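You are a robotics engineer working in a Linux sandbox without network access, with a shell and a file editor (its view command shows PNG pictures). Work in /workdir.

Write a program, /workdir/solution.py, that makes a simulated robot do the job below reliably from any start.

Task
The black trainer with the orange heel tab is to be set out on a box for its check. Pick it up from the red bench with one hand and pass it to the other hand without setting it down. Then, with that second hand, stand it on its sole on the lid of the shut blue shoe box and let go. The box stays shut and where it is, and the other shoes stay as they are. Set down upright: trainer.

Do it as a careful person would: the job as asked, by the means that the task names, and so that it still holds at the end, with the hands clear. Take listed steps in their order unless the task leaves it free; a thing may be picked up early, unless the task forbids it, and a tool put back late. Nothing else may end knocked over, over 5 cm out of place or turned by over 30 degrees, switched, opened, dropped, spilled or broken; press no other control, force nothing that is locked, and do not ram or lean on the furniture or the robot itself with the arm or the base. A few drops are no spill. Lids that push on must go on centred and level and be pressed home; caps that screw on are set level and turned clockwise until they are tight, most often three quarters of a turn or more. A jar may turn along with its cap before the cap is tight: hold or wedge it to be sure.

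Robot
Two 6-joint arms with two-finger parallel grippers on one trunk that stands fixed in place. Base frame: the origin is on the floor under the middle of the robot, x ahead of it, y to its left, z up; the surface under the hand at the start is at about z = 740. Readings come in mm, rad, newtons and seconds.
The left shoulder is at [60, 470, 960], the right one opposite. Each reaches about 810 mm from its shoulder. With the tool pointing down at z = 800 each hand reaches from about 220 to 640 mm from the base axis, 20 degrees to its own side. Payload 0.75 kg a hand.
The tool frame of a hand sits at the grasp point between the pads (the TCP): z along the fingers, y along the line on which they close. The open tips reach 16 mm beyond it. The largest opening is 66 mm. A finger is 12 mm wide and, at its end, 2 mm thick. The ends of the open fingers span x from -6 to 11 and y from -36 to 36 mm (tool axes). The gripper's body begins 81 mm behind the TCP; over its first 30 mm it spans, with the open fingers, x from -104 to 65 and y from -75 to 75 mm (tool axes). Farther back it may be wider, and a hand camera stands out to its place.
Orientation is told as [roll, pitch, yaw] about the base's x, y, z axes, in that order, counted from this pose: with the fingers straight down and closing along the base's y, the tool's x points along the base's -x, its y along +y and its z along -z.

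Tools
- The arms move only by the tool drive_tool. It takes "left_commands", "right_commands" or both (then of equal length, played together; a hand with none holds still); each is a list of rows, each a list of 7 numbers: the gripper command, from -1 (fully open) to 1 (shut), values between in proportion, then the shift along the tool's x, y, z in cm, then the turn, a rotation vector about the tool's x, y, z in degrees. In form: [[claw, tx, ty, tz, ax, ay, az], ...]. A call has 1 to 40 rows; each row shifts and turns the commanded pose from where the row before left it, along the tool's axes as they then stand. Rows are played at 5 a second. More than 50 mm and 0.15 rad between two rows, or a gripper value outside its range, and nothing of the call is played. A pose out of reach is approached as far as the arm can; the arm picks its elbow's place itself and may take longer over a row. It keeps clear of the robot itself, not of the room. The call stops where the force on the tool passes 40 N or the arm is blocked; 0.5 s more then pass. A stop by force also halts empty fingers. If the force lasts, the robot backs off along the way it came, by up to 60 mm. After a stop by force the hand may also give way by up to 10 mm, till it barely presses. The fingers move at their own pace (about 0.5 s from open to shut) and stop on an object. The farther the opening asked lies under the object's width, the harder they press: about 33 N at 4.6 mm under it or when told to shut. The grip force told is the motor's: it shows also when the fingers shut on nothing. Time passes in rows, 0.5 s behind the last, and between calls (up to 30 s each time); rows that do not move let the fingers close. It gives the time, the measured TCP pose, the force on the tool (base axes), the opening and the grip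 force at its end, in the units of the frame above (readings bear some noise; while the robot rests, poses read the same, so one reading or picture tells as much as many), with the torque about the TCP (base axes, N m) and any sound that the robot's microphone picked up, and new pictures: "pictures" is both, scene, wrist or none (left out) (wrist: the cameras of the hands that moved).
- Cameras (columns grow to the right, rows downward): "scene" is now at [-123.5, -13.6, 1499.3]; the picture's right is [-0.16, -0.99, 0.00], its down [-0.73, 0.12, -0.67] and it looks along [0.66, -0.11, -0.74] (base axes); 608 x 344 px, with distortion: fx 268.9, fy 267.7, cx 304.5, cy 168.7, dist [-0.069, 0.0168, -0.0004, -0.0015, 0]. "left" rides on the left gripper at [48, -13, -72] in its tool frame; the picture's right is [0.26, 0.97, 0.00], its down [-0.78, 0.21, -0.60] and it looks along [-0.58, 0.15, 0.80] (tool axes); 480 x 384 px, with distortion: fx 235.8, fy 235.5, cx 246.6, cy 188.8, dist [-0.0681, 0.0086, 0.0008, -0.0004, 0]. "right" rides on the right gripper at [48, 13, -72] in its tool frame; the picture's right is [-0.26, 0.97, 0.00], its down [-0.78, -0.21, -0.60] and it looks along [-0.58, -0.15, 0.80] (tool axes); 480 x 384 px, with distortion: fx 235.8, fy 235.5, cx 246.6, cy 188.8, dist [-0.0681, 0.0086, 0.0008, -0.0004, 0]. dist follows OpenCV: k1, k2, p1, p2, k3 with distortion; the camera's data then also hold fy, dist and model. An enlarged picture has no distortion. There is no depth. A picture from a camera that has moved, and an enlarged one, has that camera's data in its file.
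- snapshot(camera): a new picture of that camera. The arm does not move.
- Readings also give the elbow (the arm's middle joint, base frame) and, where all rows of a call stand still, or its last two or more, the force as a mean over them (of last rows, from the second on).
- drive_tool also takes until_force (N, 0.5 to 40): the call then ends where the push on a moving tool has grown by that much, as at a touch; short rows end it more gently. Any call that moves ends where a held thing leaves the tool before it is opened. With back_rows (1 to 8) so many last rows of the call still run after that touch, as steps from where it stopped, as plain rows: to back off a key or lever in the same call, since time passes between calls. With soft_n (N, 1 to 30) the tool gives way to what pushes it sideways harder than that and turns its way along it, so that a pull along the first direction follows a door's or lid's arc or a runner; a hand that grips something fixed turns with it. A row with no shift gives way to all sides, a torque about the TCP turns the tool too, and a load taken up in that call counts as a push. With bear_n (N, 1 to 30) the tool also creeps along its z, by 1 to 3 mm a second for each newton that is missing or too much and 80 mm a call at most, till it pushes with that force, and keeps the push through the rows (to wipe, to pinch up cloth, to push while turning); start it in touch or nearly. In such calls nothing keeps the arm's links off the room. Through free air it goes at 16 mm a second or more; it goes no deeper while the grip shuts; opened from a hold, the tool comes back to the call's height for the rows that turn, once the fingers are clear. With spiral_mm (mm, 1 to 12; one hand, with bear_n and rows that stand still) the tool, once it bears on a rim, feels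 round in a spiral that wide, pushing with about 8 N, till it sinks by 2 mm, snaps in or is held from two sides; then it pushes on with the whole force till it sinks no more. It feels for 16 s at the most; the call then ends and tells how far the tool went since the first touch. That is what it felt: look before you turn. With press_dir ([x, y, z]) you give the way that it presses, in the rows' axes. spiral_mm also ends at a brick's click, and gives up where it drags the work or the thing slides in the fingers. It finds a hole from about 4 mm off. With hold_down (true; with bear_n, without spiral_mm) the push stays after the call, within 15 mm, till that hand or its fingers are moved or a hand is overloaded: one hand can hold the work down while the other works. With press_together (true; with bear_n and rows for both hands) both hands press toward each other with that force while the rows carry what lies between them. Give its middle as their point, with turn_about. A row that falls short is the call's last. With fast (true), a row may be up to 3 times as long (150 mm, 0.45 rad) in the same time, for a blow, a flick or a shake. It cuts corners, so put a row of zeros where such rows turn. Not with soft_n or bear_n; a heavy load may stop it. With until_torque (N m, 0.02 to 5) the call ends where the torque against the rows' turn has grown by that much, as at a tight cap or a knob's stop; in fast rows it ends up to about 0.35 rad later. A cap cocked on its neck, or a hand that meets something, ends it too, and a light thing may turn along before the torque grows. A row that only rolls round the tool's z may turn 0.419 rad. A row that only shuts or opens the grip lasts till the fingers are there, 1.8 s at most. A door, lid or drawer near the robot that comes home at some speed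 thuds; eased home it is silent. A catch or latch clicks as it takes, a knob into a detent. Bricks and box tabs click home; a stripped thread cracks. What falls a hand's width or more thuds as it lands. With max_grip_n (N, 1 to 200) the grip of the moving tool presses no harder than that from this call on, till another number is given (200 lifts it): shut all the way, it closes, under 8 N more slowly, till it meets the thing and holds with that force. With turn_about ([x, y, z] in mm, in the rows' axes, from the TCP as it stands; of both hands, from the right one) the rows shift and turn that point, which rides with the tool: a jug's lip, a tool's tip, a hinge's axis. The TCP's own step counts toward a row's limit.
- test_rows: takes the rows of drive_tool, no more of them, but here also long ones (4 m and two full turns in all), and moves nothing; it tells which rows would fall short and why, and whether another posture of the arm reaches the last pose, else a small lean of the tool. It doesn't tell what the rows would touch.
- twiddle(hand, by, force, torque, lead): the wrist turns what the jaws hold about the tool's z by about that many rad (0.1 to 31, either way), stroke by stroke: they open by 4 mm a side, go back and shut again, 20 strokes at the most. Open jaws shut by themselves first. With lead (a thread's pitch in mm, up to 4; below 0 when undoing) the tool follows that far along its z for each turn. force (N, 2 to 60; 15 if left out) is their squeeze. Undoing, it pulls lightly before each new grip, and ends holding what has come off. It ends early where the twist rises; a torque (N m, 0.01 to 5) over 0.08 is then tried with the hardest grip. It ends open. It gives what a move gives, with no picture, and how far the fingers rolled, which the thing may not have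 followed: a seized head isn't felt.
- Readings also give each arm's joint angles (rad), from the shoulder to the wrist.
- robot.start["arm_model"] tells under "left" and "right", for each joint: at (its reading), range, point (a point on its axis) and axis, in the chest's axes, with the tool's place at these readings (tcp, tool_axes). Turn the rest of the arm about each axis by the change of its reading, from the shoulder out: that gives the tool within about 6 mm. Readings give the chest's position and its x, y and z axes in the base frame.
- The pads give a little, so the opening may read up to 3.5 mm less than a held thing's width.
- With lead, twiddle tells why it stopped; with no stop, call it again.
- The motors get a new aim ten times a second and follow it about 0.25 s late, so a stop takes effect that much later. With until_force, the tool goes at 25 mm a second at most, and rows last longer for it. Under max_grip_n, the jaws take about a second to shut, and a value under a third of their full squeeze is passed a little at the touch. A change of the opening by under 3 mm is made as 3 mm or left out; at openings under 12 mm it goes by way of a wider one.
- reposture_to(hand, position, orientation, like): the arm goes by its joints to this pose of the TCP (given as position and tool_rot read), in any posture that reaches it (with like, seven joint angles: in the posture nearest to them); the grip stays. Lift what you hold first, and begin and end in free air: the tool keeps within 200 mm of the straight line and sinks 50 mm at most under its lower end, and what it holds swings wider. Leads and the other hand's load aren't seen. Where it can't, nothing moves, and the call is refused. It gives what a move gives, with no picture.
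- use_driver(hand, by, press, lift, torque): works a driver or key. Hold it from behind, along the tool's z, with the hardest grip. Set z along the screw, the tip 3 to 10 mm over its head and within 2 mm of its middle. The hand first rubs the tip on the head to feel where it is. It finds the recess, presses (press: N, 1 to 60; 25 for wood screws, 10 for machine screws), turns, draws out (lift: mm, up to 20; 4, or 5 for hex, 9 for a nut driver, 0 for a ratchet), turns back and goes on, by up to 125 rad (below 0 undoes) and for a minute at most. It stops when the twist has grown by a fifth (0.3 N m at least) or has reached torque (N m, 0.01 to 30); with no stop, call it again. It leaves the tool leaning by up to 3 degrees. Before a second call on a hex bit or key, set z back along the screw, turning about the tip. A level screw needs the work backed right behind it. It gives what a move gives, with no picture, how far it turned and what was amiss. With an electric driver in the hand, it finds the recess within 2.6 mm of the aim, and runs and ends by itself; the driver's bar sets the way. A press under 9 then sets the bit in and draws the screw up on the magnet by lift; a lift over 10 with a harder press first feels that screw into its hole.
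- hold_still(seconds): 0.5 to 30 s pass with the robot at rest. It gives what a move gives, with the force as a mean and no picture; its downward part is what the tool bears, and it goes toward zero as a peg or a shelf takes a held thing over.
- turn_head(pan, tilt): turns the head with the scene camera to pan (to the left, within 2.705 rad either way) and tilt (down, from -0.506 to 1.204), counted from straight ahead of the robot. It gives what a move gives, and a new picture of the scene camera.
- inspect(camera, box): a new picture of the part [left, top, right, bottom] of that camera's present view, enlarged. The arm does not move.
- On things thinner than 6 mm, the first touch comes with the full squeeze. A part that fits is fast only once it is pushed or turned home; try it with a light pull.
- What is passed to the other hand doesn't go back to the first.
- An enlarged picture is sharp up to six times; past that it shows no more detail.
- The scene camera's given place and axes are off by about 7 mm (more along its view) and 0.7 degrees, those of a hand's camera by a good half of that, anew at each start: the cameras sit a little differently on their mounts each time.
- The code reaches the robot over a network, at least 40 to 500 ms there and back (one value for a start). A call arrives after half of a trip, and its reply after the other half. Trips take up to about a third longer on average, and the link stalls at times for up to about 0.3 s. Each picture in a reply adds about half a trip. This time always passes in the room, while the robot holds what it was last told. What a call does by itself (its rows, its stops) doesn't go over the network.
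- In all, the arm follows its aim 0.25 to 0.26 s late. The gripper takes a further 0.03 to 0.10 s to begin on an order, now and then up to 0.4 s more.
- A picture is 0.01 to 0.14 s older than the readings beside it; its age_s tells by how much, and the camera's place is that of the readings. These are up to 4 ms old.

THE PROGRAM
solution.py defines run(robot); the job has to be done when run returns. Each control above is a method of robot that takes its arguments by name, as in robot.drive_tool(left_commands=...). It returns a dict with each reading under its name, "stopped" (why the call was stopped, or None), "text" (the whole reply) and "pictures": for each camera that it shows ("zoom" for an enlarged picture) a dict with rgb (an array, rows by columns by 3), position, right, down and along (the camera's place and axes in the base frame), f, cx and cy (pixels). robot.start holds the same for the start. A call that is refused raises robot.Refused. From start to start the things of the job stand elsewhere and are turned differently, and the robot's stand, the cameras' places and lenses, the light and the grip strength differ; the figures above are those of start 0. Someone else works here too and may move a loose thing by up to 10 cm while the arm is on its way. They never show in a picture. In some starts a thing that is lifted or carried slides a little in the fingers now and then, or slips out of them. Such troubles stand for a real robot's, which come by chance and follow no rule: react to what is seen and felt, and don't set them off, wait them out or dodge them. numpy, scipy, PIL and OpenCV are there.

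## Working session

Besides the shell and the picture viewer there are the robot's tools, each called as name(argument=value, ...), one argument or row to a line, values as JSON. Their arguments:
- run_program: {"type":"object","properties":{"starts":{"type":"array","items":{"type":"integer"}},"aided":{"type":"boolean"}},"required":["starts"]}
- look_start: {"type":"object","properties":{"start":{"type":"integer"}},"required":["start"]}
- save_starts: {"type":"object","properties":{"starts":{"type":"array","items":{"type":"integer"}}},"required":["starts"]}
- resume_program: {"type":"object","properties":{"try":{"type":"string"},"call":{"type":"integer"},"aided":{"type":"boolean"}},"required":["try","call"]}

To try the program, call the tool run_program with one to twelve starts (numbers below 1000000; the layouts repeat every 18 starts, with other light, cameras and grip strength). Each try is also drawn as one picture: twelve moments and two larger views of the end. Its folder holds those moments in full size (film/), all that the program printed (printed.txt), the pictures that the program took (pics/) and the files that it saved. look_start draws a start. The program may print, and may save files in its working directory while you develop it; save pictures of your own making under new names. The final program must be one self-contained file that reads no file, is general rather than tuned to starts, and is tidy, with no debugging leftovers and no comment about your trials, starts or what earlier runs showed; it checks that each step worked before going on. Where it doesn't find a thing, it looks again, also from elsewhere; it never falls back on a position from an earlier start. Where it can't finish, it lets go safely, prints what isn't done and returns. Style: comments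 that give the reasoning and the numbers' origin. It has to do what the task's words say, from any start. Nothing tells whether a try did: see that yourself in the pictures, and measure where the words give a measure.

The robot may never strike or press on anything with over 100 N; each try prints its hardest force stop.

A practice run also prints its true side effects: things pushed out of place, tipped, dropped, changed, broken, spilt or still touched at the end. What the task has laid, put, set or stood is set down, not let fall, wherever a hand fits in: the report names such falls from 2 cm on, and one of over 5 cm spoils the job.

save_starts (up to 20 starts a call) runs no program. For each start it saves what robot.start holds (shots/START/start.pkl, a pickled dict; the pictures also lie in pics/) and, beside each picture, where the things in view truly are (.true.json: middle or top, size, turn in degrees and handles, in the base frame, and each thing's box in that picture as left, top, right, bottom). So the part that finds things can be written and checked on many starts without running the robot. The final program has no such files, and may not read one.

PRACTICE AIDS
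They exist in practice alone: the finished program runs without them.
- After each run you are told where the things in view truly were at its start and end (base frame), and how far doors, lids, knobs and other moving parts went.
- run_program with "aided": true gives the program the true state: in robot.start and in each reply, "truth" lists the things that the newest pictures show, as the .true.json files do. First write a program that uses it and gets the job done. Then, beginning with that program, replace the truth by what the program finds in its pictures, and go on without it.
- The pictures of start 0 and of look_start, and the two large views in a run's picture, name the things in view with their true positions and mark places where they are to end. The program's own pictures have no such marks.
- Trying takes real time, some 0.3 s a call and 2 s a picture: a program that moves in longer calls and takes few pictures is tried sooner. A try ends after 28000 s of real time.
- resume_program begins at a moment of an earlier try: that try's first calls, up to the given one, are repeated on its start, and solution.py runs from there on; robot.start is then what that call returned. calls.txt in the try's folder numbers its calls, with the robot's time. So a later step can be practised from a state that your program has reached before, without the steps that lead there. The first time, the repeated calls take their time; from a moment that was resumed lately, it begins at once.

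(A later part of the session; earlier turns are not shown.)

```bash
cd /workdir; cat dev/lib0.py; cat dev/shape0.py; cat dev/trk0.py; cat dev/e5.py
```

```text
import numpy as np, cv2, pickle, time
np.set_printoptions(suppress=True)
from scipy.spatial.transform import Rotation as Rot
DOWN = np.diag([-1.0, 1.0, -1.0])
def rot(axis, deg):
    a=np.asarray({'x':(1,0,0),'y':(0,1,0),'z':(0,0,1)}[axis] if isinstance(axis,str) else axis,float)
    return Rot.from_rotvec(a/np.linalg.norm(a)*np.radians(deg)).as_matrix()
def pose(R=np.eye(3), p=(0,0,0)):
    T=np.eye(4); T[:3,:3]=R; T[:3,3]=p; return T
def inv(T):
    return pose(T[:3,:3].T, -T[:3,:3].T@T[:3,3])
def read_pose(r, hand):
    return pose(Rot.from_euler('xyz', r[hand+'_tool_rot']).as_matrix()@DOWN, r[hand+'_position'])
def cam_pose(p):
    R=np.array([p['right'],p['down'],p['along']],float).T
    u,_,vt=np.linalg.svd(R)
    return pose(u@vt,p['position'])
def cam_K(p):
    return np.array([[p['f'],0,p['cx']],[0,p.get('fy',p['f']),p['cy']],[0,0,1.]]), np.array(p.get('dist',np.zeros(5)),float)
def project(p, X, T=None):
    T=cam_pose(p) if T is None else T
    X=np.atleast_2d(np.asarray(X,float))
    c=(X-T[:3,3])@T[:3,:3]
    K,d=cam_K(p)
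    x=c[:,0]/c[:,2]; y=c[:,1]/c[:,2]; r2=x*x+y*y
    k=1+d[0]*r2+d[1]*r2*r2+d[4]*r2**3
    xd=x*k+2*d[2]*x*y+d[3]*(r2+2*x*x); yd=y*k+d[2]*(r2+2*y*y)+2*d[3]*x*y
    return np.c_[K[0,0]*xd+K[0,2],K[1,1]*yd+K[1,2]]
def rays(p, uv, T=None):
    T=cam_pose(p) if T is None else T
    K,d=cam_K(p)
    n=cv2.undistortPoints(np.asarray(uv,float).reshape(-1,1,2),K,d).reshape(-1,2)
    return np.c_[n,np.ones(len(n))]@T[:3,:3].T
def on_plane(p, uv, z, T=None):
    T=cam_pose(p) if T is None else T
    d=rays(p,uv,T); o=T[:3,3]
    return o+d*((z-o[2])/d[:,2])[:,None]
def between(A,B,n):
    rv=Rot.from_matrix(A[:3,:3].T@B[:3,:3]).as_rotvec()
    return [pose(A[:3,:3]@Rot.from_rotvec(rv*t).as_matrix(), A[:3,3]+(B[:3,3]-A[:3,3])*t) for t in np.arange(1,n+1)/n]
def gap(A,B):
    return np.linalg.norm(A[:3,3]-B[:3,3]), np.degrees(Rot.from_matrix(A[:3,:3].T@B[:3,:3]).magnitude())
def rows_for(A, path, claw):
    out=[]
    for B in path:
        D=inv(A)@B
        out.append([float(claw)]+[float(v) for v in D[:3,3]/10]+[float(v) for v in np.degrees(Rot.from_matrix(D[:3,:3]).as_rotvec())])
        A=B
    return out
def fmt(T):
    return f"{np.round(T[:3,3],1)} rpy {np.round(np.degrees(Rot.from_matrix(T[:3,:3]@DOWN).as_euler('xyz')),1)}"
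class Bot:
    def __init__(s, robot):
        s.robot=robot; s.r=robot.start
        s.cmd={h:read_pose(s.r,h) for h in('left','right')}
        s.claw={h:-1.0 for h in s.cmd}
        s.log=[]
    def at(s,h): return read_pose(s.r,h)
    def keep(s,tag,r):
        s.log.append((tag,r)); return r
    def save(s):
        pickle.dump(s.log,open('log.pkl','wb'))
    def move(s, step=30, turn=7, wait=0, verbose=True, **kw):
        goals={h:kw.pop(h) for h in('left','right') if h in kw}
        n=1
        for h,G in goals.items():
            d,a=gap(s.cmd[h],G); n=max(n,int(np.ceil(d/step)),int(np.ceil(a/turn)))
        rows={h:rows_for(s.cmd[h],between(s.cmd[h],G,n)+[G]*wait,s.claw[h]) for h,G in goals.items()}
        for i in range(0,n+wait,40):
            s.r=s.robot.drive_tool(**{h+'_commands':v[i:i+40] for h,v in rows.items()},**kw)
            if s.r['stopped']: print('STOPPED',s.r['stopped']); break
        for h,G in goals.items():
            s.cmd[h]=G if not s.r['stopped'] else s.at(h)
            if verbose: print(f"t={s.r['time']} {h} goal {fmt(G)} at {fmt(s.at(h))} F {s.r[h+'_force']} M {s.r[h+'_moment']} w {s.r[h+'_width']} g {s.r[h+'_grasp_force']}")
        return s.r
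class Arm:
    def __init__(s, start, hand):
        m=start['arm_model'][hand]
        s.m=m; s.chest=np.array(start['chest position'])
        P=np.array(m['point'])
        s.shoulder=P[1]+s.chest
        s.upper=np.linalg.norm(P[3]-P[1]); s.fore=np.linalg.norm(P[5]-P[3]); s.tool=np.linalg.norm(np.array(m['tcp'])-P[5])
        s.sign=m['axis'][0][2]
        s.range=np.delete(np.array(m['range']),2,0)
        e=P[3]-P[1]
        s.crank=np.arctan2(np.cross([0,0,1],e)@m['axis'][1],e[2])-m['at'][1]
    def fk(s,q):
        m=s.m; T=np.eye(4)
        for a,p,q0,qi in zip(m['axis'],m['point'],m['at'],q):
            R=Rot.from_rotvec(np.array(a)*(qi-q0)).as_matrix()
            T=T@pose(R,np.array(p)-R@p)
        return pose(p=s.chest)@T@pose(np.array(m['tool_axes']).T,m['tcp'])
    def ik(s,T):
        z=T[:3,2]; w=T[:3,3]-s.tool*z-s.shoulder
        d=np.linalg.norm(w)
        if d>s.upper+s.fore-1: return None
        az=np.arctan2(w[1],w[0]); lean=np.arctan2(np.hypot(w[0],w[1]),w[2])
        a=np.arccos((s.upper**2+d*d-s.fore**2)/(2*s.upper*d)); b=np.arccos((s.fore**2+d*d-s.upper**2)/(2*s.fore*d))
        F=rot('z',np.degrees(az))@rot('y',np.degrees(lean+b))
        L=F.T@T[:3,:3]
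        q5=np.arctan2(L[1,2],L[0,2]); q6=np.arccos(np.clip(L[2,2],-1,1)); q7=np.arctan2(L[2,1],-L[2,0])
        return np.array([s.sign*az,lean-a-s.crank,a+b+s.crank,s.sign*q5,q6,s.sign*q7])
    def ok(s,T):
        q=s.ik(T)
        return q is not None and (q>s.range[:,0]+0.08).all() and (q<s.range[:,1]-0.08).all() and q[2]>0.5 and q[4]>0.25
    def path_ok(s,A,B):
        last=s.ik(A)
        for T in between(A,B,30):
            if not s.ok(T): return False
            q=s.ik(T)
            if last is not None and np.abs(q-last).max()>1: return False
            last=q
        return True
def shoe_truth(r):
    for t in r['truth']:
        if t['name'].startswith('orange'):
            return pose(rot('z',t['yaw']),[t['centre'][0],t['centre'][1],t['foot_top_z'][0]]),t
    return None,None
SV=np.array([[-139.0, -6.1, 9.7], [-139.0, -8.0, 10.8], [-139.0, -7.1, 13.2], [-139.0, -6.3, 15.2], [-139.0, -5.5, 16.1], [-139.0, 9.0, 9.7], [-139.0, 11.1, 10.8], [-139.0, 8.8, 13.2], [-139.0, 7.2, 15.2], [-139.0, 6.8, 16.1], [-136.0, -18.2, 6.3], [-136.0, -20.1, 10.1], [-136.0, -15.8, 18.4], [-136.0, -10.9, 24.9], [-136.0, -5.6, 28.2], [-136.0, 20.7, 6.3], [-136.0, 22.9, 10.1], [-136.0, 17.5, 18.4], [-136.0, 11.6, 24.9], [-136.0, 7.1, 28.2], [-131.0, -27.1, 1.3], [-131.0, -29.1, 9.7], [-131.0, -22.4, 28.5], [-131.0, -14.8, 43.3], [-131.0, -6.5, 50.7], [-131.0, 29.3, 1.3], [-131.0, 31.2, 9.7], [-131.0, 24.2, 28.5], [-131.0, 15.5, 43.3], [-131.0, 8.2, 50.7], [-124.0, -33.7, 0.6], [-124.0, -35.6, 13.1], [-124.0, -27.5, 41.0], [-124.0, -18.0, 63.0], [-124.0, -7.9, 74.0], [-124.0, 35.7, 0.6], [-124.0, 37.5, 13.1], [-124.0, 29.5, 41.0], [-124.0, 19.4, 63.0], [-124.0, 10.1, 74.0], [-117.0, -36.5, 0.0], [-117.0, -38.4, 14.6], [-117.0, -30.3, 47.3], [-117.0, -21.1, 73.1], [-117.0, -12.0, 86.0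], [-117.0, 38.8, 0.0], [-117.0, 40.6, 14.6], [-117.0, 33.0, 47.3], [-117.0, 24.6, 73.1], [-117.0, 15.2, 86.0], [-100.0, -38.7, 0.0], [-100.0, -40.5, 15.4], [-100.0, -34.0, 49.8], [-100.0, -26.1, 76.9], [-100.0, -19.2, 90.5], [-100.0, 42.3, 0.0], [-100.0, 44.0, 15.4], [-100.0, 37.8, 49.8], [-100.0, 32.4, 76.9], [-100.0, 23.8, 90.5], [-76.0, -36.8, 0.3], [-76.0, -38.7, 13.4], [-76.0, -33.9, 42.6], [-76.0, -27.5, 65.6], [-76.0, -21.9, 77.2], [-76.0, 42.7, 0.3], [-76.0, 44.7, 13.4], [-76.0, 38.8, 42.6], [-76.0, 34.8, 65.6], [-76.0, 27.2, 77.2], [-50.0, -35.4, 0.3], [-50.0, -37.2, 13.8], [-50.0, -32.8, 44.2], [-50.0, -27.5, 68.1], [-50.0, -20.5, 80.1], [-50.0, 43.3, 0.3], [-50.0, 45.2, 13.8], [-50.0, 38.9, 44.2], [-50.0, 33.8, 68.1], [-50.0, 26.3, 80.1], [-47.0, -34.7, 0.4], [-47.0, -36.1, 17.2], [-47.0, -28.1, 54.9], [-47.0, -17.4, 84.7], [-47.0, -3.6, 99.5], [-47.0, 43.0, 0.4], [-47.0, 44.5, 17.2], [-47.0, 34.9, 54.9], [-47.0, 23.0, 84.7], [-47.0, 10.1, 99.5], [-22.0, -36.5, 0.5], [-22.0, -37.8, 16.4], [-22.0, -29.4, 52.0], [-22.0, -17.7, 80.1], [-22.0, -4.1, 94.1], [-22.0, 44.6, 0.5], [-22.0, 45.8, 16.4], [-22.0, 36.5, 52.0], [-22.0, 24.0, 80.1], [-22.0, 10.8, 94.1], [-10.0, -38.2, 0.0], [-10.0, -39.5, 16.2], [-10.0, -30.1, 52.4], [-10.0, -16.7, 81.0], [-10.0, -5.2, 95.3], [-10.0, 45.6, 0.0], [-10.0, 46.8, 16.2], [-10.0, 36.7, 52.4], [-10.0, 23.7, 81.0], [-10.0, 10.8, 95.3], [15.0, -42.3, -0.2], [15.0, -43.8, 13.8], [15.0, -33.6, 45.2], [15.0, -19.3, 70.0], [15.0, -7.5, 82.4], [15.0, 47.8, -0.2], [15.0, 49.1, 13.8], [15.0, 38.6, 45.2], [15.0, 24.7, 70.0], [15.0, 11.0, 82.4], [45.0, -47.4, 0.1], [45.0, -48.9, 10.7], [45.0, -39.3, 34.4], [45.0, -24.1, 53.1], [45.0, -10.7, 62.4], [45.0, 48.6, 0.1], [45.0, 49.9, 10.7], [45.0, 40.7, 34.4], [45.0, 26.0, 53.1], [45.0, 11.7, 62.4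], [70.0, -48.8, 0.9], [70.0, -50.0, 10.2], [70.0, -40.8, 31.2], [70.0, -26.4, 47.7], [70.0, -12.0, 56.0], [70.0, 45.6, 0.9], [70.0, 46.6, 10.2], [70.0, 38.1, 31.2], [70.0, 23.8, 47.7], [70.0, 10.1, 56.0], [95.0, -45.7, 3.3], [95.0, -46.8, 11.4], [95.0, -38.8, 29.7], [95.0, -26.8, 44.1], [95.0, -13.1, 51.3], [95.0, 38.5, 3.3], [95.0, 39.3, 11.4], [95.0, 31.7, 29.7], [95.0, 19.4, 44.1], [95.0, 8.5, 51.3], [112.0, -38.7, 7.4], [112.0, -40.1, 14.1], [112.0, -33.5, 29.1], [112.0, -23.1, 41.0], [112.0, -11.4, 46.9], [112.0, 28.9, 7.4], [112.0, 30.4, 14.1], [112.0, 23.7, 29.1], [112.0, 13.0, 41.0], [112.0, 4.3, 46.9], [125.0, -29.3, 11.0], [125.0, -31.0, 15.7], [125.0, -26.3, 26.3], [125.0, -18.3, 34.7], [125.0, -9.8, 38.9], [125.0, 18.3, 11.0], [125.0, 20.3, 15.7], [125.0, 15.6, 26.3], [125.0, 7.3, 34.7], [125.0, 1.0, 38.9], [134.0, -18.3, 16.5], [134.0, -20.1, 18.6], [134.0, -17.5, 23.4], [134.0, -13.0, 27.2], [134.0, -8.5, 29.0], [134.0, 7.4, 16.5], [134.0, 9.2, 18.6], [134.0, 6.9, 23.4], [134.0, 2.2, 27.2], [134.0, -1.1, 29.0], [139.0, -6.0, 19.4], [139.0, -7.9, 19.5], [139.0, -8.1, 19.9], [139.0, -7.7, 20.2], [139.0, -7.6, 20.4], [139.0, -4.5, 19.4], [139.0, -2.7, 19.5], [139.0, -2.2, 19.9], [139.0, -2.5, 20.2], [139.0, -2.4, 20.4]])
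SP=[np.arange(i*10,(i+2)*10) for i in range(18)]
def track(v,S0,sp=15,sa=4,reaches=(30,20,14,10,7,5,5)):
    S=S0.copy(); pw=1/np.r_[[sp]*3,[np.radians(sa)]*3]**2
    for reach in reaches:
        A,B,t,p,n=outline(v,apply(S,SV),SP)
        d,ok=edges(v,p,n,reach); X=SV[A]*(1-t)+SV[B]*t
        G=np.stack([((v.project(apply(S,X+e*0.1))-p)*n).sum(1)*10 for e in np.eye(3)],1)
        J=np.c_[G,np.cross(X,G)]
        E=inv(S)@S0; e=np.r_[E[:3,3],Rot.from_matrix(E[:3,:3]).as_rotvec()]
        x=np.zeros(6)
        for c in(reach/2,reach/4,reach/4):
            w=ok/(1+((d-J@x)/c)**2)**2/(reach/2)**2
            x=np.linalg.solve(J.T@(J*w[:,None])+np.diag(pw),J.T@(w*d)+pw*e)
        S=S@pose(Rot.from_rotvec(x[3:]).as_matrix(),x[:3])
    return S,int((ok&(np.abs(d)<2)).sum()),int(ok.sum())
def settle(b,h,G,tol=1.5,n=4,**kw):
    for i in range(n):
        A=b.at(h); d,a=gap(A,G)
        if d<tol and a<1.5: break
        C=b.cmd[h]
        b.move(**{h:pose(G[:3,:3]@A[:3,:3].T@C[:3,:3],C[:3,3]+G[:3,3]-A[:3,3])},wait=1,step=15,verbose=False,**kw)
        print('   settle',np.round(b.at(h)[:3,3]-G[:3,3],1),'cmd off',np.round(b.cmd[h][:3,3]-G[:3,3],1),b.r[h+'_force'])
def claw_for(w): return 1-2*w/66
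def grasp(p,yaw,lean=0,side=0): return pose(rot('x',side)@rot('y',lean)@rot('z',yaw)@DOWN,p)@pose(p=[0,0,-16])
def run(robot):
    b=Bot(robot)
    try: go(robot,b)
    finally: b.save()
def go(robot,b):
    b.keep('start',robot.start)
    A={h:Arm(robot.start,h) for h in('left','right')}
    def rep(h,T):
        q=A[h].ik(T); print(h,q)
        b.r=robot.reposture_to(hand=h,position=T[:3,3].tolist(),orientation=Rot.from_matrix(T[:3,:3]@DOWN).as_euler('xyz').tolist(),like=np.insert(q,2,0).tolist()); b.cmd[h]=T
        b.move(**{h:T},wait=1)
    def servo(h,S,G,backs):
        for back in backs:
            r=b.keep('view'+h,robot.snapshot(camera=h)); r.update({k:v for k,v in b.r.items() if k not in r})
            S,n1,n2=track(View(r['pictures'][h]),S); r['S']=S
            print('seen',n1,n2,fmt(S@pose(DOWN)),'err',fmt(inv(S@G)@b.at(h)@pose(DOWN)))
            settle(b,h,S@G@pose(p=[0,0,-back]),n=3 if back else 2)
        return S
    def show(tag,h,G,zoom=False):
        r=b.keep(tag+h,b.r)
        S,n1,n2=track(View(r['pictures'][h]),b.at(h)@inv(G),sa=8); r['S']=S
        t=shoe_truth(r)[1]
        print(tag,n1,n2,'err',fmt(inv(S@G)@b.at(h)@pose(DOWN)),t and (t['centre'],t['yaw'],t['tilt']))
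        if zoom:
            u,v=project(b.r['pictures']['scene'],(S[:3,3]+b.at(h)[:3,3])/2)[0]
            robot.inspect(camera='scene',box=[int(u-80),int(v-50),int(u+80),int(v+40)])
    b.move(right=pose(DOWN,[300,-450,1090]),pictures='scene')
    S,_=shoe_truth(b.r)
    G=grasp([-72,33,48],0,0,16)
    b.claw['left']=claw_for(32)
    rep('left',S@G@pose(p=[0,0,-130]))
    S=servo('left',S,G,(70,35,0))
    b.claw['left']=1; b.move(left=b.cmd['left'],wait=3,pictures='both'); show('shut','left',G)
    b.move(left=pose(p=[0,0,100])@b.cmd['left'],step=12,pictures='both'); show('lifted','left',G)
    H=pose(rot('z',-110)@rot('y',-35),[400,200,880])
    for tau,xt in [(10,90)]:
        G2=pose(rot('y',-tau)@np.array([[0,1,0],[0,0,-1],[-1,0,0]]).T,[xt,-3,28])@pose(p=[0,0,-16])
        if not A['right'].ok(H@G2): G2=G2@pose(rot('z',180))
        print(A['left'].path_ok(b.cmd['left'],H@G))
        b.move(left=H@G,step=20,turn=5,wait=3,pictures='both'); show('offered','left',G)
        rep('right',H@G2@pose(p=[0,0,-150]))
        S=servo('right',b.at('left')@inv(G),G2,(90,55,25,0))
        b.move(right=b.cmd['right'],pictures='both'); show('in','right',G2,True)
        b.claw['right']=1; b.move(right=b.cmd['right'],wait=3,pictures='both'); show('shut','right',G2)
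        b.claw['left']=claw_for(32); b.move(left=b.cmd['left'],wait=3)
        b.move(left=b.cmd['left']@pose(p=[0,0,-100]),step=10)
        b.move(right=b.cmd['right'],pictures='both'); show('alone','right',G2,True)
        b.move(left=pose(b.cmd['left'][:3,:3],[330,480,1100]))
        for pitch,z in[(20,840),(5,900)]:
            H=pose(rot('z',-130)@rot('y',-pitch),[420,220,z+40])
            b.move(right=H@G2,step=15,turn=4,wait=3,pictures='both'); show('pitch%d'%pitch,'right',G2,True)
        for i in range(3):
            b.move(right=pose(p=[-60,-60,60])@H@G2,step=30,verbose=False); b.move(right=H@G2,step=30,wait=30,pictures='both'); show('shaken','right',G2)
```

View /workdir/start0/pics/000_scene.png

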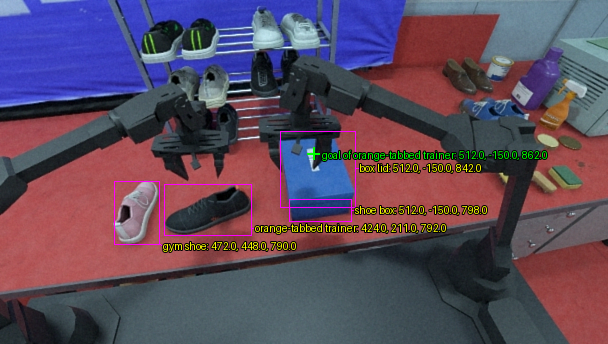

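```bash
cd /workdir; ls runs/007_start2 runs/007_start2/pics runs/006_start2/pics runs/005_start0/pics; cat runs/007_start2/printed.txt; cat dev/fitfinger.py; cat dev/e4.py; cat dev/mont.py
```

```text
runs/005_start0/pics:
000_left.json
000_left.png
000_right.json
000_right.png
000_scene.json
000_scene.png
001_scene.json
001_scene.png
004_left.json
004_left.png
007_left.json
007_left.png
011_left.json
011_left.png
015_left.json
015_left.png
015_scene.json
015_scene.png
016_left.json
016_left.png
016_scene.json
016_scene.png
017_left.json
017_left.png
017_scene.json
017_scene.png
018_zoom.json
018_zoom.png
020_left.json
020_left.png
020_scene.json
020_scene.png
021_left.json
021_left.png
021_scene.json
021_scene.png
023_scene.json
023_scene.png
026_left.json
026_left.png
030_left.json
030_left.png
032_left.json
032_left.png
035_left.json
035_left.png
035_scene.json
035_scene.png
036_left.json
036_left.png
036_scene.json
036_scene.png
037_left.json
037_left.png
037_scene.json
037_scene.png
038_zoom.json
038_zoom.png
040_left.json
040_left.png
040_scene.json
040_scene.png
041_left.json
041_left.png
041_scene.json
041_scene.png
043_scene.json
043_scene.png
046_left.json
046_left.png
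051_left.json
051_left.png
056_left.json
056_left.png
060_left.json
060_left.png
060_scene.json
060_scene.png
061_left.json
061_left.png
061_scene.json
061_scene.png
062_left.json
062_left.png
062_scene.json
062_scene.png
063_zoom.json
063_zoom.png
065_left.json
065_left.png
065_scene.json
065_scene.png
066_left.json
066_left.png
066_scene.json
066_scene.png
069_scene.json
069_scene.png

runs/006_start2/pics:
000_left.json
000_left.png
000_right.json
000_right.png
000_scene.json
000_scene.png
001_scene.json
001_scene.png
004_left.json
004_left.png
009_left.json
009_left.png
012_left.json
012_left.png
016_left.json
016_left.png
016_scene.json
016_scene.png
017_left.json
017_left.png
017_scene.json
017_scene.png
018_left.json
018_left.png
018_scene.json
018_scene.png
019_zoom.json
019_zoom.png
021_left.json
021_left.png
021_scene.json
021_scene.png
022_left.json
022_left.png
022_scene.json
022_scene.png
024_scene.json
024_scene.png
027_left.json
027_left.png
032_left.json
032_left.png
037_left.json
037_left.png
040_left.json
040_left.png
040_scene.json
040_scene.png
041_left.json
041_left.png
041_scene.json
041_scene.png
042_left.json
042_left.png
042_scene.json
042_scene.png
043_zoom.json
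043_zoom.png
045_left.json
045_left.png
045_scene.json
045_scene.png
046_left.json
046_left.png
046_scene.json
046_scene.png
048_scene.json
048_scene.png
051_left.json
051_left.png
056_left.json
056_left.png
059_left.json
059_left.png
063_left.json
063_left.png
063_scene.json
063_scene.png
064_left.json
064_left.png
064_scene.json
064_scene.png
065_left.json
065_left.png
065_scene.json
065_scene.png
066_zoom.json
066_zoom.png
068_left.json
068_left.png
068_scene.json
068_scene.png
069_left.json
069_left.png
069_scene.json
069_scene.png
071_scene.json
071_scene.png
074_left.json
074_left.png
079_left.json
079_left.png
082_left.json
082_left.png
084_left.json
084_left.png
084_scene.json
084_scene.png
085_left.json
085_left.png
085_scene.json
085_scene.png
086_left.json
086_left.png
086_scene.json
086_scene.png
087_zoom.json
087_zoom.png
089_left.json
089_left.png
089_scene.json
089_scene.png
090_left.json
090_left.png
090_scene.json
090_scene.png
092_scene.json
092_scene.png

runs/007_start2:
calls.txt
film
film.png
log.pkl
pics
printed.txt
solution.py

runs/007_start2/pics:
000_left.json
000_left.png
000_right.json
000_right.png
000_scene.json
000_scene.png
001_scene.json
001_scene.png
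004_left.json
004_left.png
009_left.json
009_left.png
012_left.json
012_left.png
016_left.json
016_left.png
016_scene.json
016_scene.png
017_left.json
017_left.png
017_scene.json
017_scene.png
018_left.json
018_left.png
018_scene.json
018_scene.png
021_right.json
021_right.png
026_right.json
026_right.png
030_right.json
030_right.png
034_right.json
034_right.png
038_right.json
038_right.png
038_scene.json
038_scene.png
039_zoom.json
039_zoom.png
040_right.json
040_right.png
040_scene.json
040_scene.png
043_right.json
043_right.png
043_scene.json
043_scene.png
044_zoom.json
044_zoom.png
046_right.json
046_right.png
046_scene.json
046_scene.png
047_zoom.json
047_zoom.png
048_right.json
048_right.png
048_scene.json
048_scene.png
049_zoom.json
049_zoom.png
051_right.json
051_right.png
051_scene.json
051_scene.png
053_right.json
053_right.png
053_scene.json
053_scene.png
055_right.json
055_right.png
055_scene.json
055_scene.png
t=3.2 right goal [ 300. -450. 1090.] rpy [0. 0. 0.] at [ 300.7 -449.1 1089. ] rpy [0.5 0.5 0.1] F [11.2, 1.1, 6.4] M [-0.1, -0.32, -0.03] w 66.0 g 0.1
left [ 0.57124219  0.22637762  1.75019699 -0.27761489  1.03456412 -0.41887677]
t=6.2 left goal [446.9 277.5 928.3] rpy [ 16.   0. -64.] at [445.7 277.2 925.7] rpy [ 15.6   0.4 -63.9] F [-2.9, 0.9, 1.5] M [-0.11, -0.19, -0.02] w 31.9 g 0.1
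seen 156 160 [482.1 220.6 738.9] rpy [  1.2   2.6 -68.1] err [   2.4   -2.8 -126.1] rpy [ 1.8 -0.8 -4.7]
   settle [0.6 0.3 1.5] cmd off [1.2 0.3 2.6] [2.9, -2.2, 6.4]
   settle [-0.7  1.7 -1.5] cmd off [0.6 0.1 1.1] [-4.3, 4.3, 1.8]
   settle [-1.   1.2 -1.6] cmd off [ 1.3 -1.6  2.6] [-3.1, 3.4, 2.2]
seen 182 193 [481.8 218.1 737.3] rpy [  1.   3. -68.] err [  4.5   0.1 -69.4] rpy [-0.1 -0.1  0.1]
   settle [-2.4 -1.2 -0.2] cmd off [ 2.3 -2.8  4.1] [-7.9, 3.3, 4.5]
   settle [-0.6  1.1 -0.7] cmd off [ 4.7 -1.6  4.3] [-14.7, 6.7, 2.5]
seen 170 208 [481.8 216.3 735.4] rpy [ -0.3   2.3 -67.7] err [  1.7  -0.5 -37.5] rpy [-1.4  0.7  0.6]
   settle [2.3 0.2 5.7] cmd off [ 5.4 -2.7  5. ] [-11.9, 7.2, 9.3]
   settle [4.4 0.1 3.6] cmd off [ 3.  -2.9 -0.7] [-4.3, 3.6, 10.3]
t=17.5 left goal [485.2 288.6 800.7] rpy [ 15.8   1.6 -67.8] at [485.8 291.8 801.5] rpy [ 15.9   2.1 -68.5] F [-3.5, 3.9, 8.1] M [0.3, -0.09, -0.09] w 6.0 g 32.9
shut 117 144 err [-2.5  5.4  3.9] rpy [-4.  -1.2  3.9] ([489.0, 216.0, 793.0], -61.0, 1)
t=20.2 left goal [485.2 288.6 900.7] rpy [ 15.8   1.6 -67.8] at [477.7 293.7 873.5] rpy [ 13.6   4.3 -68.1] F [0.4, 1.1, -12.3] M [0.02, -0.33, -0.06] w 5.0 g 33.4
lifted 52 126 err [ 1.4  3.9 -3.1] rpy [ 1.3  2.8 -0.4] ([489.0, 232.0, 824.0], -54.0, 17)
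True
t=24.1 left goal [459.5 279.8 890.6] rpy [  16.  -35. -110.] at [456.8 280.9 884.9] rpy [  15.2  -34.6 -109.7] F [-4.1, -0.6, 1.6] M [0.39, -0.36, 0.17] w 5.0 g 33.0
offered 33 66 err [ 1.3  5.6 -2.9] rpy [ 5.7  1.9 -0.4] ([429.0, 211.0, 875.0], -92.0, 20)
right [ 1.0211173   0.27527064  1.35976767  0.20997578  0.74233692 -1.86937835]
t=27.6 right goal [ 337.3   36.5 1071.9] rpy [-45.   0. 160.] at [ 337.4   33.5 1061.4] rpy [-43.7  -0.3 159.9] F [-8.3, -14.6, -5.2] M [-0.27, 0.22, 0.05] w 66.0 g 0.0
seen 47 117 [403.5 211.4 893.3] rpy [   1.2  -36.1 -112.5] err [  10.6   32.  -143.2] rpy [-0.2 -2.1 -0.4]
   settle [-1.3  1.4 -0.8] cmd off [-0.1  3.  10.5] [-11.0, -22.3, -7.5]
   settle [-0.9  1.4 -0.5] cmd off [ 1.2  1.6 11.3] [-8.0, -12.7, -3.1]
   settle [ 0.2  1.  -0.2] cmd off [ 2.   0.2 11.7] [-0.6, 1.9, 3.2]
seen 75 122 [406.  225.4 892.7] rpy [  -3.7  -37.8 -114.4] err [  4.4  15.3 -99.2] rpy [ 1.8 -0.5 -6.3]
   settle [ 1.9 -3.2 -0. ] cmd off [ 1.8 -0.8 11.9] [-14.4, -28.8, -8.8]
   settle [ 0.9 -0.   0.9] cmd off [-0.1  2.4 11.9] [-12.2, -24.1, -7.3]
seen 69 122 [406.4 230.6 893.4] rpy [  -8.8  -34.3 -115.1] err [ -0.8  -7.1 -57.3] rpy [-3.3  0.8 -5.6]
   settle [-0.3  1.9  5.6] cmd off [-1.   2.4 11. ] [3.4, 7.1, 7.7]
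   settle [-1.2  0.2 -5.3] cmd off [-0.7  0.5  5.4] [2.2, 4.8, 4.3]
   settle [-0.6 -0.5 -5.7] cmd off [ 0.5  0.2 10.6] [-10.2, -19.0, -4.3]
seen 83 108 [400.8 237.3 902.8] rpy [ -11.5  -30.2 -115.2] err [  7.    3.3 -17.6] rpy [-4.6  1.2 -2.5]
   settle [ 2.1 -2.   4.9] cmd off [ 1.2  0.7 16.3] [-6.9, -13.0, 0.0]
   settle [-0.2  1.8  3.4] cmd off [-0.9  2.7 11.4] [0.6, -1.0, 4.9]
t=42.3 right goal [370.5 169.9 994. ] rpy [-50.9 -10.3 149.1] at [370.8 169.7 985.1] rpy [-50.  -10.1 148.9] F [4.4, 8.5, 5.8] M [-0.38, 0.08, 0.03] w 66.0 g 0.0
in 101 138 err [-0.8  3.6 -6. ] rpy [ 3.1  1.7 -5.1] ([429.0, 211.0, 871.0], -91.0, 19)
t=44.5 right goal [370.5 169.9 994. ] rpy [-50.9 -10.3 149.1] at [371.1 169.4 983.8] rpy [-49.9  -9.9 149. ] F [-3.5, -8.7, 0.4] M [0.13, -0.02, 0.0] w 0.0 g 25.7
shut 88 104 err [ 0.1 -0.7 -0.5] rpy [ 1.7  1.2 -3.9] ([429.0, 211.0, 871.0], -91.0, 19)
t=46.4 left goal [459.5 279.8 890.6] rpy [  16.  -35. -110.] at [456.5 281.1 883.3] rpy [  14.8  -34.8 -109.4] F [-3.6, 0.8, 0.3] M [-0.04, -0.01, 0.06] w 32.2 g 0.0
t=49.0 left goal [452.4 341.  969.4] rpy [  16.  -35. -110.] at [449.1 340.4 951.4] rpy [  13.   -35.5 -108.3] F [-0.9, -1.2, -9.3] M [-0.04, -0.3, 0.22] w 32.2 g 0.1
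t=49.9 right goal [370.5 169.9 994. ] rpy [-50.9 -10.3 149.1] at [371.  169.4 982.7] rpy [-49.8  -9.8 148.9] F [-3.7, -8.1, 0.6] M [0.11, -0.06, 0.01] w 0.0 g 26.3
alone 13 29 err [2.6 0.4 0.4] rpy [0.7 2.8 2.2] ([415.0, 194.0, 792.0], -90.0, 0)
t=52.6 left goal [ 330.  480. 1100.] rpy [  16.  -35. -110.] at [ 332.3  479.8 1089.5] rpy [  14.1  -36.4 -108.6] F [1.6, -0.7, -8.8] M [0.0, -0.28, 0.23] w 32.2 g 0.1
t=54.9 right goal [360.6 153.9 945.1] rpy [-60.   0. 140.] at [361.8 151.6 911.6] rpy [-57.2   0.7 139.7] F [7.5, 22.0, -5.7] M [0.01, 0.09, 0.0] w 0.0 g 26.0
pitch20 16 23 err [-0.7 -3.   0.7] rpy [-0.2  3.3 -0.3] ([415.0, 194.0, 792.0], -90.0, 0)
t=57.3 right goal [351.7 143.3 979.9] rpy [-75.   0. 140.] at [352.5 143.1 947. ] rpy [-72.    0.8 140.3] F [7.9, 19.5, -6.8] M [-0.11, 0.27, 0.26] w 0.0 g 25.5
pitch5 13 18 err [10.6 -1.   7.9] rpy [-4.1 -4.4  0.8] ([415.0, 194.0, 792.0], -90.0, 0)
t=66.7 right goal [351.7 143.3 979.9] rpy [-75.   0. 140.] at [350.  143.5 969. ] rpy [-73.7   0.2 140.2] F [-4.3, -11.4, 2.5] M [0.06, -0.1, -0.17] w 0.0 g 25.1
shaken 14 19 err [-5.  -0.1  3.8] rpy [-2.4  1.3  0.7] ([415.0, 194.0, 792.0], -90.0, 0)
t=75.8 right goal [351.7 143.3 979.9] rpy [-75.   0. 140.] at [349.3 140.2 969.3] rpy [-73.7   0.4 140.3] F [-5.4, -10.6, 3.4] M [0.05, -0.08, -0.24] w 0.0 g 25.9
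shaken 11 14 err [-2.6  0.9  4.3] rpy [-2.1  0.5 -0.5] ([415.0, 194.0, 792.0], -90.0, 0)
t=84.9 right goal [351.7 143.3 979.9] rpy [-75.   0. 140.] at [350.8 141.7 968.1] rpy [-73.7   0.4 140.3] F [-5.3, -10.5, 3.0] M [0.07, -0.04, -0.2] w 0.0 g 26.1
shaken 10 11 err [ 1.9 -1.3  2.3] rpy [-1.7  0.2  1.5] ([415.0, 194.0, 792.0], -90.0, 0)
import pickle
exec(open('a_geo.py').read()); exec(open('c_vis.py').read())
np.set_printoptions(suppress=True,precision=2,linewidth=150)
def tool_pose(r,h):
    T=shift(*r[h+'_position']); T[:3,:3]=Rotation.from_euler('xyz',r[h+'_tool_rot']).as_matrix(); return T@DOWN
def tips(w,p):
    a,b,c,d,e,f,g=p
    return [np.vstack([block((a,b),(w/2,w/2+g),(16,)),block((c,d),(w/2+e,w/2+f),(-25,))])*[1,s,1] for s in(1,-1)]
def roots(w):
    return [block((-35,30),(w/2-2,w/2+32),(-22,-62))*[1,s,1] for s in(1,-1)]
D=[]
for s in range(18):
    r=pickle.load(open(f'../shots/{s}/start.pkl','rb'))
    for h in('left','right'):
        D.append((s,h,View(r['pictures'][h],inv(tool_pose(r,h))@camera_of(r['pictures'][h])),r[h+'_width']))
def fitall(p):
    out=[]
    for s,h,v,w in D:
        m=Matcher(v,tips(w,p),v.dark,v.value,v.mask(roots(w),np.eye(4)))
        out.append((m,m.fit(np.eye(4),[4,4,4,.4,.4,.4],20,pivot=v.camera[:3,3])))
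    return out
p=np.array([-5,5,-22,15,3.5,19,2.5])
from scipy.optimize import least_squares
for it in range(3):
    F=fitall(p); S=np.array([step_to(np.eye(4),f.pose) for m,f in F])
    print(p,np.mean([f.score for m,f in F]),S[::2].mean(0),S[1::2].mean(0),S.std(0))
    break
ims=[]
for m,f in F[:6]:
    im=(255*(m.view.rgb/255)**.6).astype(np.uint8); im[m.shown==0]//=2; im[m.view.dark,2]=160
    for q in m.view.outline(m.shape,f.pose)[1]: cv2.circle(im,tuple(np.round(q).astype(int)),1,(0,255,0),-1)
    ims.append(im)
cv2.imwrite('/tmp/a.png',np.vstack([np.hstack(ims[0::2]),np.hstack(ims[1::2])])[...,::-1])
def run(robot):
    b=Bot(robot); h='left'
    b.keep('start',robot.start)
    A=Arm(robot.start,h)
    b.move(right=pose(DOWN,[300,-450,1090]),pictures='scene')
    def grasp(p,yaw,lean=0,side=0): return pose(rot('x',side)@rot('y',lean)@rot('z',yaw)@DOWN,p)@pose(p=[0,0,-16])
    for name,G,w in [('heel',grasp([-125,2,58],90,8),45),('side',grasp([-70,34,50],180,0,8),36),('side2',grasp([-50,-30,45],180,-30,-8),36),('collar',grasp([-100,3,68],180,0),66)]:
        S,_=shoe_truth(b.r)
        print('=====',name)
        b.claw[h]=claw_for(w)
        T=S@G@pose(p=[0,0,-130])
        if not A.ok(T):
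            G=G@pose(rot('z',180)); T=S@G@pose(p=[0,0,-130])
        q=A.ik(T)
        b.r=robot.reposture_to(hand='left',position=T[:3,3].tolist(),orientation=Rot.from_matrix(T[:3,:3]@DOWN).as_euler('xyz').tolist(),like=np.insert(q,2,0).tolist()); b.cmd[h]=T
        b.move(left=T,wait=1)
        for back in(70,35,0):
            r=b.keep('view',robot.snapshot(camera=h)); r.update({k:v for k,v in b.r.items() if k not in r})
            S,n1,n2=track(View(r['pictures'][h]),S); r['S']=S
            print('seen',n1,n2,fmt(S@pose(DOWN)),'tool in shoe',fmt(inv(S)@b.at(h)))
            settle(b,h,S@G@pose(p=[0,0,-back]),n=3 if back else 2)
        def show(tag):
            nonlocal S
            r=b.keep(tag,b.r)
            S,n1,n2=track(View(r['pictures'][h]),b.at(h)@inv(G),sa=8); r['S']=S
            print(tag,n1,n2,'tip in shoe',fmt(inv(S)@b.at(h)@pose(p=[0,0,16])),shoe_truth(r)[1])
        b.move(left=b.cmd[h],pictures='both'); show('down')
        b.claw[h]=1; b.move(left=b.cmd[h],wait=3,pictures='both'); show('shut')
        C=b.cmd[h].copy()
        b.move(left=pose(p=[0,0,80])@C,step=12,wait=3,pictures='both'); show('lifted')
        u,v=project(b.r['pictures']['scene'],shoe_truth(b.r)[1]['centre'])[0]
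        robot.inspect(camera='scene',box=[int(u-80),int(v-50),int(u+80),int(v+40)])
        b.move(left=pose(p=[-60,0,100])@C,step=30,verbose=False);b.move(left=pose(p=[0,0,80])@C,step=30,wait=20,pictures='both'); show('shaken')
        b.move(left=C,step=10,wait=2,pictures='both'); show('back')
        b.claw[h]=claw_for(w); b.move(left=C,wait=2)
        b.move(left=C@pose(p=[0,0,-140]),step=15,pictures='scene')
    b.save()
import sys
from PIL import Image, ImageDraw
out=sys.argv[1]; cols=int(sys.argv[2]); fs=sys.argv[3:]
sc=1.0
if fs[0].startswith('x'): sc=float(fs[0][1:]); fs=fs[1:]
g=1.0
if fs[0].startswith('g'): g=float(fs[0][1:]); fs=fs[1:]
ims=[Image.open(f).convert('RGB') for f in fs]
ims=[i.resize((int(i.width*sc),int(i.height*sc)),Image.LANCZOS).point(lambda v:255*(v/255)**g) for i in ims]
w=max(i.width for i in ims);h=max(i.height for i in ims)
M=Image.new('RGB',(w*cols,h*((len(ims)+cols-1)//cols)))
for k,(i,f) in enumerate(zip(ims,fs)):
    ImageDraw.Draw(i).text((3,3),'/'.join(f.split('/')[-3::2]) if f.count('/')>=2 else f,fill=(255,255,0))
    M.paste(i,(k%cols*w,k//cols*h))
M.save(out)
```

```bash
cd /workdir; python dev/mont.py /tmp/a.png 3 x0.8 g0.6 runs/007_start2/pics/039_zoom.png runs/007_start2/pics/021_right.png runs/007_start2/pics/018_left.png runs/006_start2/pics/019_zoom.png runs/006_start2/pics/043_zoom.png runs/006_start2/pics/042_left.png runs/006_start2/pics/018_left.png runs/006_start2/pics/027_left.png runs/006_start2/pics/037_left.png; cat runs/006_start2/printed.txt | cut -c1-330 | grep -v settle | head -50
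```

```text
t=3.2 right goal [ 300. -450. 1090.] rpy [0. 0. 0.] at [ 300.7 -449.1 1089. ] rpy [0.5 0.5 0.1] F [11.2, 1.1, 6.4] M [-0.1, -0.32, -0.03] w 66.0 g 0.1
===== heel
t=5.7 left goal [440.9 311.  942.6] rpy [ 8.  0. 26.] at [439.7 310.8 939.6] rpy [ 8.3  0.3 25.8] F [-6.2, 2.1, 0.0] M [-0.16, -0.3, -0.04] w 45.1 g 0.1
seen 142 147 [481.8 221.  736.6] rpy [ -1.7   1.4 -67.7] tool in shoe [-104.1  -10.9  200.2] rpy [ 6.8 -1.3 93.5]
seen 99 118 [481.  220.1 732.3] rpy [ -3.    1.4 -67.9] tool in shoe [-114.7   -0.8  145.7] rpy [ 8.1 -1.3 90.1]
seen 93 101 [478.9 217.9 731.3] rpy [ -3.7   2.9 -69.2] tool in shoe [-122.2    0.8  105.9] rpy [ 6.5 -0.5 91.2]
t=16.4 left goal [443.8 334.5 809.4] rpy [11.3  3.7 21.2] at [440.9 330.5 808.4] rpy [11.3  4.1 20.7] F [-7.0, -0.3, 5.4] M [-0.1, -0.09, 0.04] w 45.1 g 0.2
down 107 138 tip in shoe [-121.1   -5.    60.8] rpy [11.  -3.1 91. ] {'name': 'orange-tabbed trainer', 'centre': [485.0, 218.0, 794.0], 'size': [278.0, 99.0, 104.0], 'yaw': -65.0, 'tilt': 3, 'foot_top_z': [739.0, 849.0]}
t=22.9 left goal [443.8 334.5 809.4] rpy [11.3  3.7 21.2] at [441.2 333.9 808.1] rpy [11.7  4.  21.3] F [-2.1, -0.4, 7.5] M [0.14, -0.27, 0.05] w 24.7 g 33.9
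shut 152 168 tip in shoe [-120.9   -2.1   46.7] rpy [11.7  1.2 90.8] {'name': 'orange-tabbed trainer', 'centre': [485.0, 228.0, 800.0], 'size': [278.0, 99.0, 104.0], 'yaw': -65.0, 'tilt': 4, 'foot_top_z': [738.0, 862.0]}
t=25.7 left goal [443.8 334.5 889.4] rpy [11.3  3.7 21.2] at [436.7 338.1 866. ] rpy [13.7  5.9 21.7] F [-0.3, 0.7, -11.7] M [0.18, -0.29, -0.05] w 21.4 g 32.9
lifted 144 160 tip in shoe [-122.5   -1.4   48. ] rpy [15.7  2.1 90.1] {'name': 'orange-tabbed trainer', 'centre': [482.0, 232.0, 862.0], 'size': [278.0, 99.0, 104.0], 'yaw': -64.0, 'tilt': 8, 'foot_top_z': [792.0, 932.0]}
t=32.7 left goal [443.8 334.5 889.4] rpy [11.3  3.7 21.2] at [439.  335.  882.2] rpy [12.   4.4 21.5] F [-12.9, 5.4, -2.1] M [0.06, -0.13, 0.05] w 20.9 g 32.7
shaken 129 149 tip in shoe [-120.6   -2.6   54.5] rpy [18.7  0.6 90.2] {'name': 'orange-tabbed trainer', 'centre': [484.0, 229.0, 883.0], 'size': [278.0, 99.0, 104.0], 'yaw': -64.0, 'tilt': 9, 'foot_top_z': [808.0, 959.0]}
t=35.5 left goal [443.8 334.5 809.4] rpy [11.3  3.7 21.2] at [443. 334. 809.] rpy [11.6  4.  21.4] F [3.8, -3.0, 9.0] M [0.34, 0.31, 0.05] w 20.6 g 32.9
back 128 153 tip in shoe [-120.1   -3.1   55.2] rpy [19.2 -0.2 90.3] {'name': 'orange-tabbed trainer', 'centre': [488.0, 228.0, 812.0], 'size': [278.0, 99.0, 104.0], 'yaw': -64.0, 'tilt': 10, 'foot_top_z': [736.0, 888.0]}
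t=37.1 left goal [443.8 334.5 809.4] rpy [11.3  3.7 21.2] at [442.7 332.7 808.1] rpy [11.6  3.9 21.2] F [-0.3, -1.3, 4.7] M [0.05, 0.22, 0.03] w 44.6 g 0.0
t=39.8 left goal [462.1 312.1 946.3] rpy [11.3  3.7 21.2] at [460.3 315.2 924.3] rpy [13.5  5.7 21.7] F [-1.3, 2.1, -8.3] M [-0.06, -0.36, 0.01] w 44.6 g 0.1
===== side
t=43.3 left goal [470.6 289.9 934.6] rpy [ -8.   0. 116.] at [469.3 291.2 917. ] rpy [ -6.5  -1.8 115.9] F [17.5, -8.7, -0.8] M [0.18, 0.28, 0.01] w 35.5 g 0.0
seen 142 145 [486.9 229.5 739.7] rpy [  0.2   1.1 -69.6] tool in shoe [-67.5   5.7 176. ] rpy [  -6.2   -0.7 -174.5]
seen 123 146 [485.5 230.4 736.5] rpy [  0.2   2.5 -69.8] tool in shoe [-73.   22.  134.7] rpy [  -8.     1.3 -180. ]
seen 141 166 [485.2 229.3 738.1] rpy [  0.7   2.2 -70. ] tool in shoe [-70.3  26.2  96. ] rpy [  -6.9   -0.4 -179.8]
t=54.9 left goal [493.6 304.4 808.3] rpy [ -9.2  -1.8 110.1] at [491.8 303.9 806.8] rpy [ -9.   -2.1 109.8] F [1.8, -2.2, 5.0] M [0.11, 0.25, 0.03] w 35.5 g 0.0
down 147 170 tip in shoe [-69.8  35.4  50.4] rpy [ -8.6   2.5 179.4] {'name': 'orange-tabbed trainer', 'centre': [489.0, 221.0, 792.0], 'size': [278.0, 99.0, 104.0], 'yaw': -64.0, 'tilt': 0, 'foot_top_z': [740.0, 844.0]}
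t=56.7 left goal [493.6 304.4 808.3] rpy [ -9.2  -1.8 110.1] at [491.8 304.3 806. ] rpy [ -9.   -2.  110.2] F [6.0, -3.7, 6.5] M [0.38, 0.42, 0.1] w 5.5 g 33.1
shut 140 147 tip in shoe [-73.   32.3  50. ] rpy [-16.1  -2.5 179.2] {'name': 'orange-tabbed trainer', 'centre': [496.0, 223.0, 798.0], 'size': [278.0, 99.0, 104.0], 'yaw': -62.0, 'tilt': 9, 'foot_top_z': [738.0, 858.0]}
t=59.6 left goal [493.6 304.4 888.3] rpy [ -9.2  -1.8 110.1] at [485.5 307.6 862.3] rpy [ -6.7  -4.2 110. ] F [-2.0, -0.1, -12.4] M [0.07, -0.36, -0.07] w 5.5 g 33.0
lifted 136 137 tip in shoe [-72.8  32.7  50.3] rpy [-15.7  -2.7 179.3] {'name': 'orange-tabbed trainer', 'centre': [488.0, 226.0, 852.0], 'size': [278.0, 99.0, 104.0], 'yaw': -63.0, 'tilt': 11, 'foot_top_z': [788.0, 917.0]}
t=66.5 left goal [493.6 304.4 888.3] rpy [ -9.2  -1.8 110.1] at [489.1 306.  881.2] rpy [ -8.3  -2.5 110.1] F [-11.7, 5.3, -2.5] M [0.14, -0.28, -0.02] w 5.3 g 33.1
shaken 121 125 tip in shoe [-70.7  32.8  51.4] rpy [-15.8   0.4 179. ] {'name': 'orange-tabbed trainer', 'centre': [493.0, 225.0, 869.0], 'size': [278.0, 99.0, 104.0], 'yaw': -62.0, 'tilt': 11, 'foot_top_z': [801.0, 936.0]}
t=69.4 left goal [493.6 304.4 808.3] rpy [ -9.2  -1.8 110.1] at [492.5 306.3 809. ] rpy [ -8.8  -2.  109.9] F [0.0, 0.5, 9.5] M [-0.07, 0.25, -0.07] w 5.3 g 33.3
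back 142 148 tip in shoe [-71.8  32.6  51.1] rpy [-16.3  -1.3 179.5] {'name': 'orange-tabbed trainer', 'centre': [496.0, 226.0, 799.0], 'size': [278.0, 99.0, 104.0], 'yaw': -63.0, 'tilt': 10, 'foot_top_z': [738.0, 861.0]}
t=71.0 left goal [493.6 304.4 808.3] rpy [ -9.2  -1.8 110.1] at [492.4 306.1 807.2] rpy [ -9.   -2.1 110.4] F [3.4, -0.6, 6.8] M [0.12, 0.35, 0.07] w 36.2 g 0.1
t=73.7 left goal [474.2 292.6 946.5] rpy [ -9.2  -1.8 110.1] at [470.9 296.8 923.7] rpy [ -7.3  -4.  110.3] F [-0.8, 1.4, -9.6] M [-0.06, -0.36, -0.07] w 36.2 g 0.0
===== side2
t=76.6 left goal [422.9 328.1 910.2] rpy [  9.2  29.7 120.6] at [420.1 328.4 898. ] rpy [ 11.   28.4 121.2] F [13.9, -1.7, -2.7] M [0.05, 0.28, -0.23] w 36.2 g 0.0
seen 131 131 [479.6 223.3 736.2] rpy [ -1.8   1.5 -69.8] tool in shoe [-123.4  -24.3  157.9] rpy [   9.3   30.2 -169.9]
seen 129 136 [480.3 224.5 736.9] rpy [ -2.8   1.7 -69. ] tool in shoe [-91.2 -20.9 118.1] rpy [   8.    30.2 -176.8]
seen 119 151 [482.3 220.3 737.8] rpy [ -0.5  -1.6 -69.4] tool in shoe [-74.5 -20.8  92.9] rpy [  11.6   26.1 -173.9]
STOPPED stopped in row 3 (left hand): the force on the tool passed its limit at 40 N (the readings are from after the stop); the commanded pose is now the measured one
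t=87.3 left goal [449.8 263.8 815.5] rpy [  6.2  33.7 112.9] at [449.9 263.8 815.6] rpy [  6.2  33.7 112.9] F [-3.5, 0.6, 2.1] M [0.19, -0.32, 0.25] w 35.8 g 0.1
down 105 133 tip in shoe [-54.1 -23.7  47. ] rpy [   4.5   29.9 -177.5] {'name': 'orange-tabbed trainer', 'centre': [488.0, 223.0, 792.0], 'size': [278.0, 99.0, 104.0], 'yaw': -64.0, 'tilt': 0, 'foot_top_z': [740.0, 844.0]}
t=89.2 left goal [449.8 263.8 815.5] rpy [  6.2  33.7 112.9] at [448.7 262.3 816.4] rpy [  7.1  33.8 113.9] F [2.2, 0.4, 3.9] M [0.05, 0.42, -0.12] w 12.7 g 32.5
shut 100 124 tip in shoe [-53.9 -28.8  46.8] rpy [   7.8   30.5 -173.2] {'name': 'orange-tabbed trainer', 'centre': [491.0, 223.0, 793.0], 'size': [278.0, 99.0, 104.0], 'yaw': -66.0, 'tilt': 1, 'foot_top_z': [740.0, 846.0]}
STOPPED stopped in row 6 (left hand): the held thing left the tool; the commanded pose is now the measured one
t=91.5 left goal [449.8 263.8 895.5] rpy [  6.2  33.7 112.9] at [444.7 266.5 859.6] rpy [  7.7  32.8 113.9] F [-1.4, 0.9, -0.7] M [-0.07, -0.05, 0.08] w 0.0 g 26.0
lifted 66 87 tip in shoe [-51.5 -33.4  50.8] rpy [  14.6   26.3 -172.7] {'name': 'orange-tabbed trainer', 'centre': [484.0, 227.0, 792.0], 'size': [278.0, 99.0, 104.0], 'yaw': -60.0, 'tilt': 0, 'foot_top_z': [740.0, 844.0]}
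t=98.5 left goal [449.8 263.8 895.5] rpy [  6.2  33.7 112.9] at [449.6 263.2 898.2] rpy [  5.9  34.  113. ] F [-11.2, 1.6, 1.0] M [-0.03, -0.21, 0.24] w 0.0 g 25.8
shaken 74 98 tip in shoe [-53.1 -35.2  43.3] rpy [   9.7   25.1 -177.6] {'name': 'orange-tabbed trainer', 'centre': [484.0, 227.0, 792.0], 'size': [278.0, 99.0, 104.0], 'yaw': -60.0, 'tilt': 0, 'foot_top_z': [740.0, 844.0]}
```

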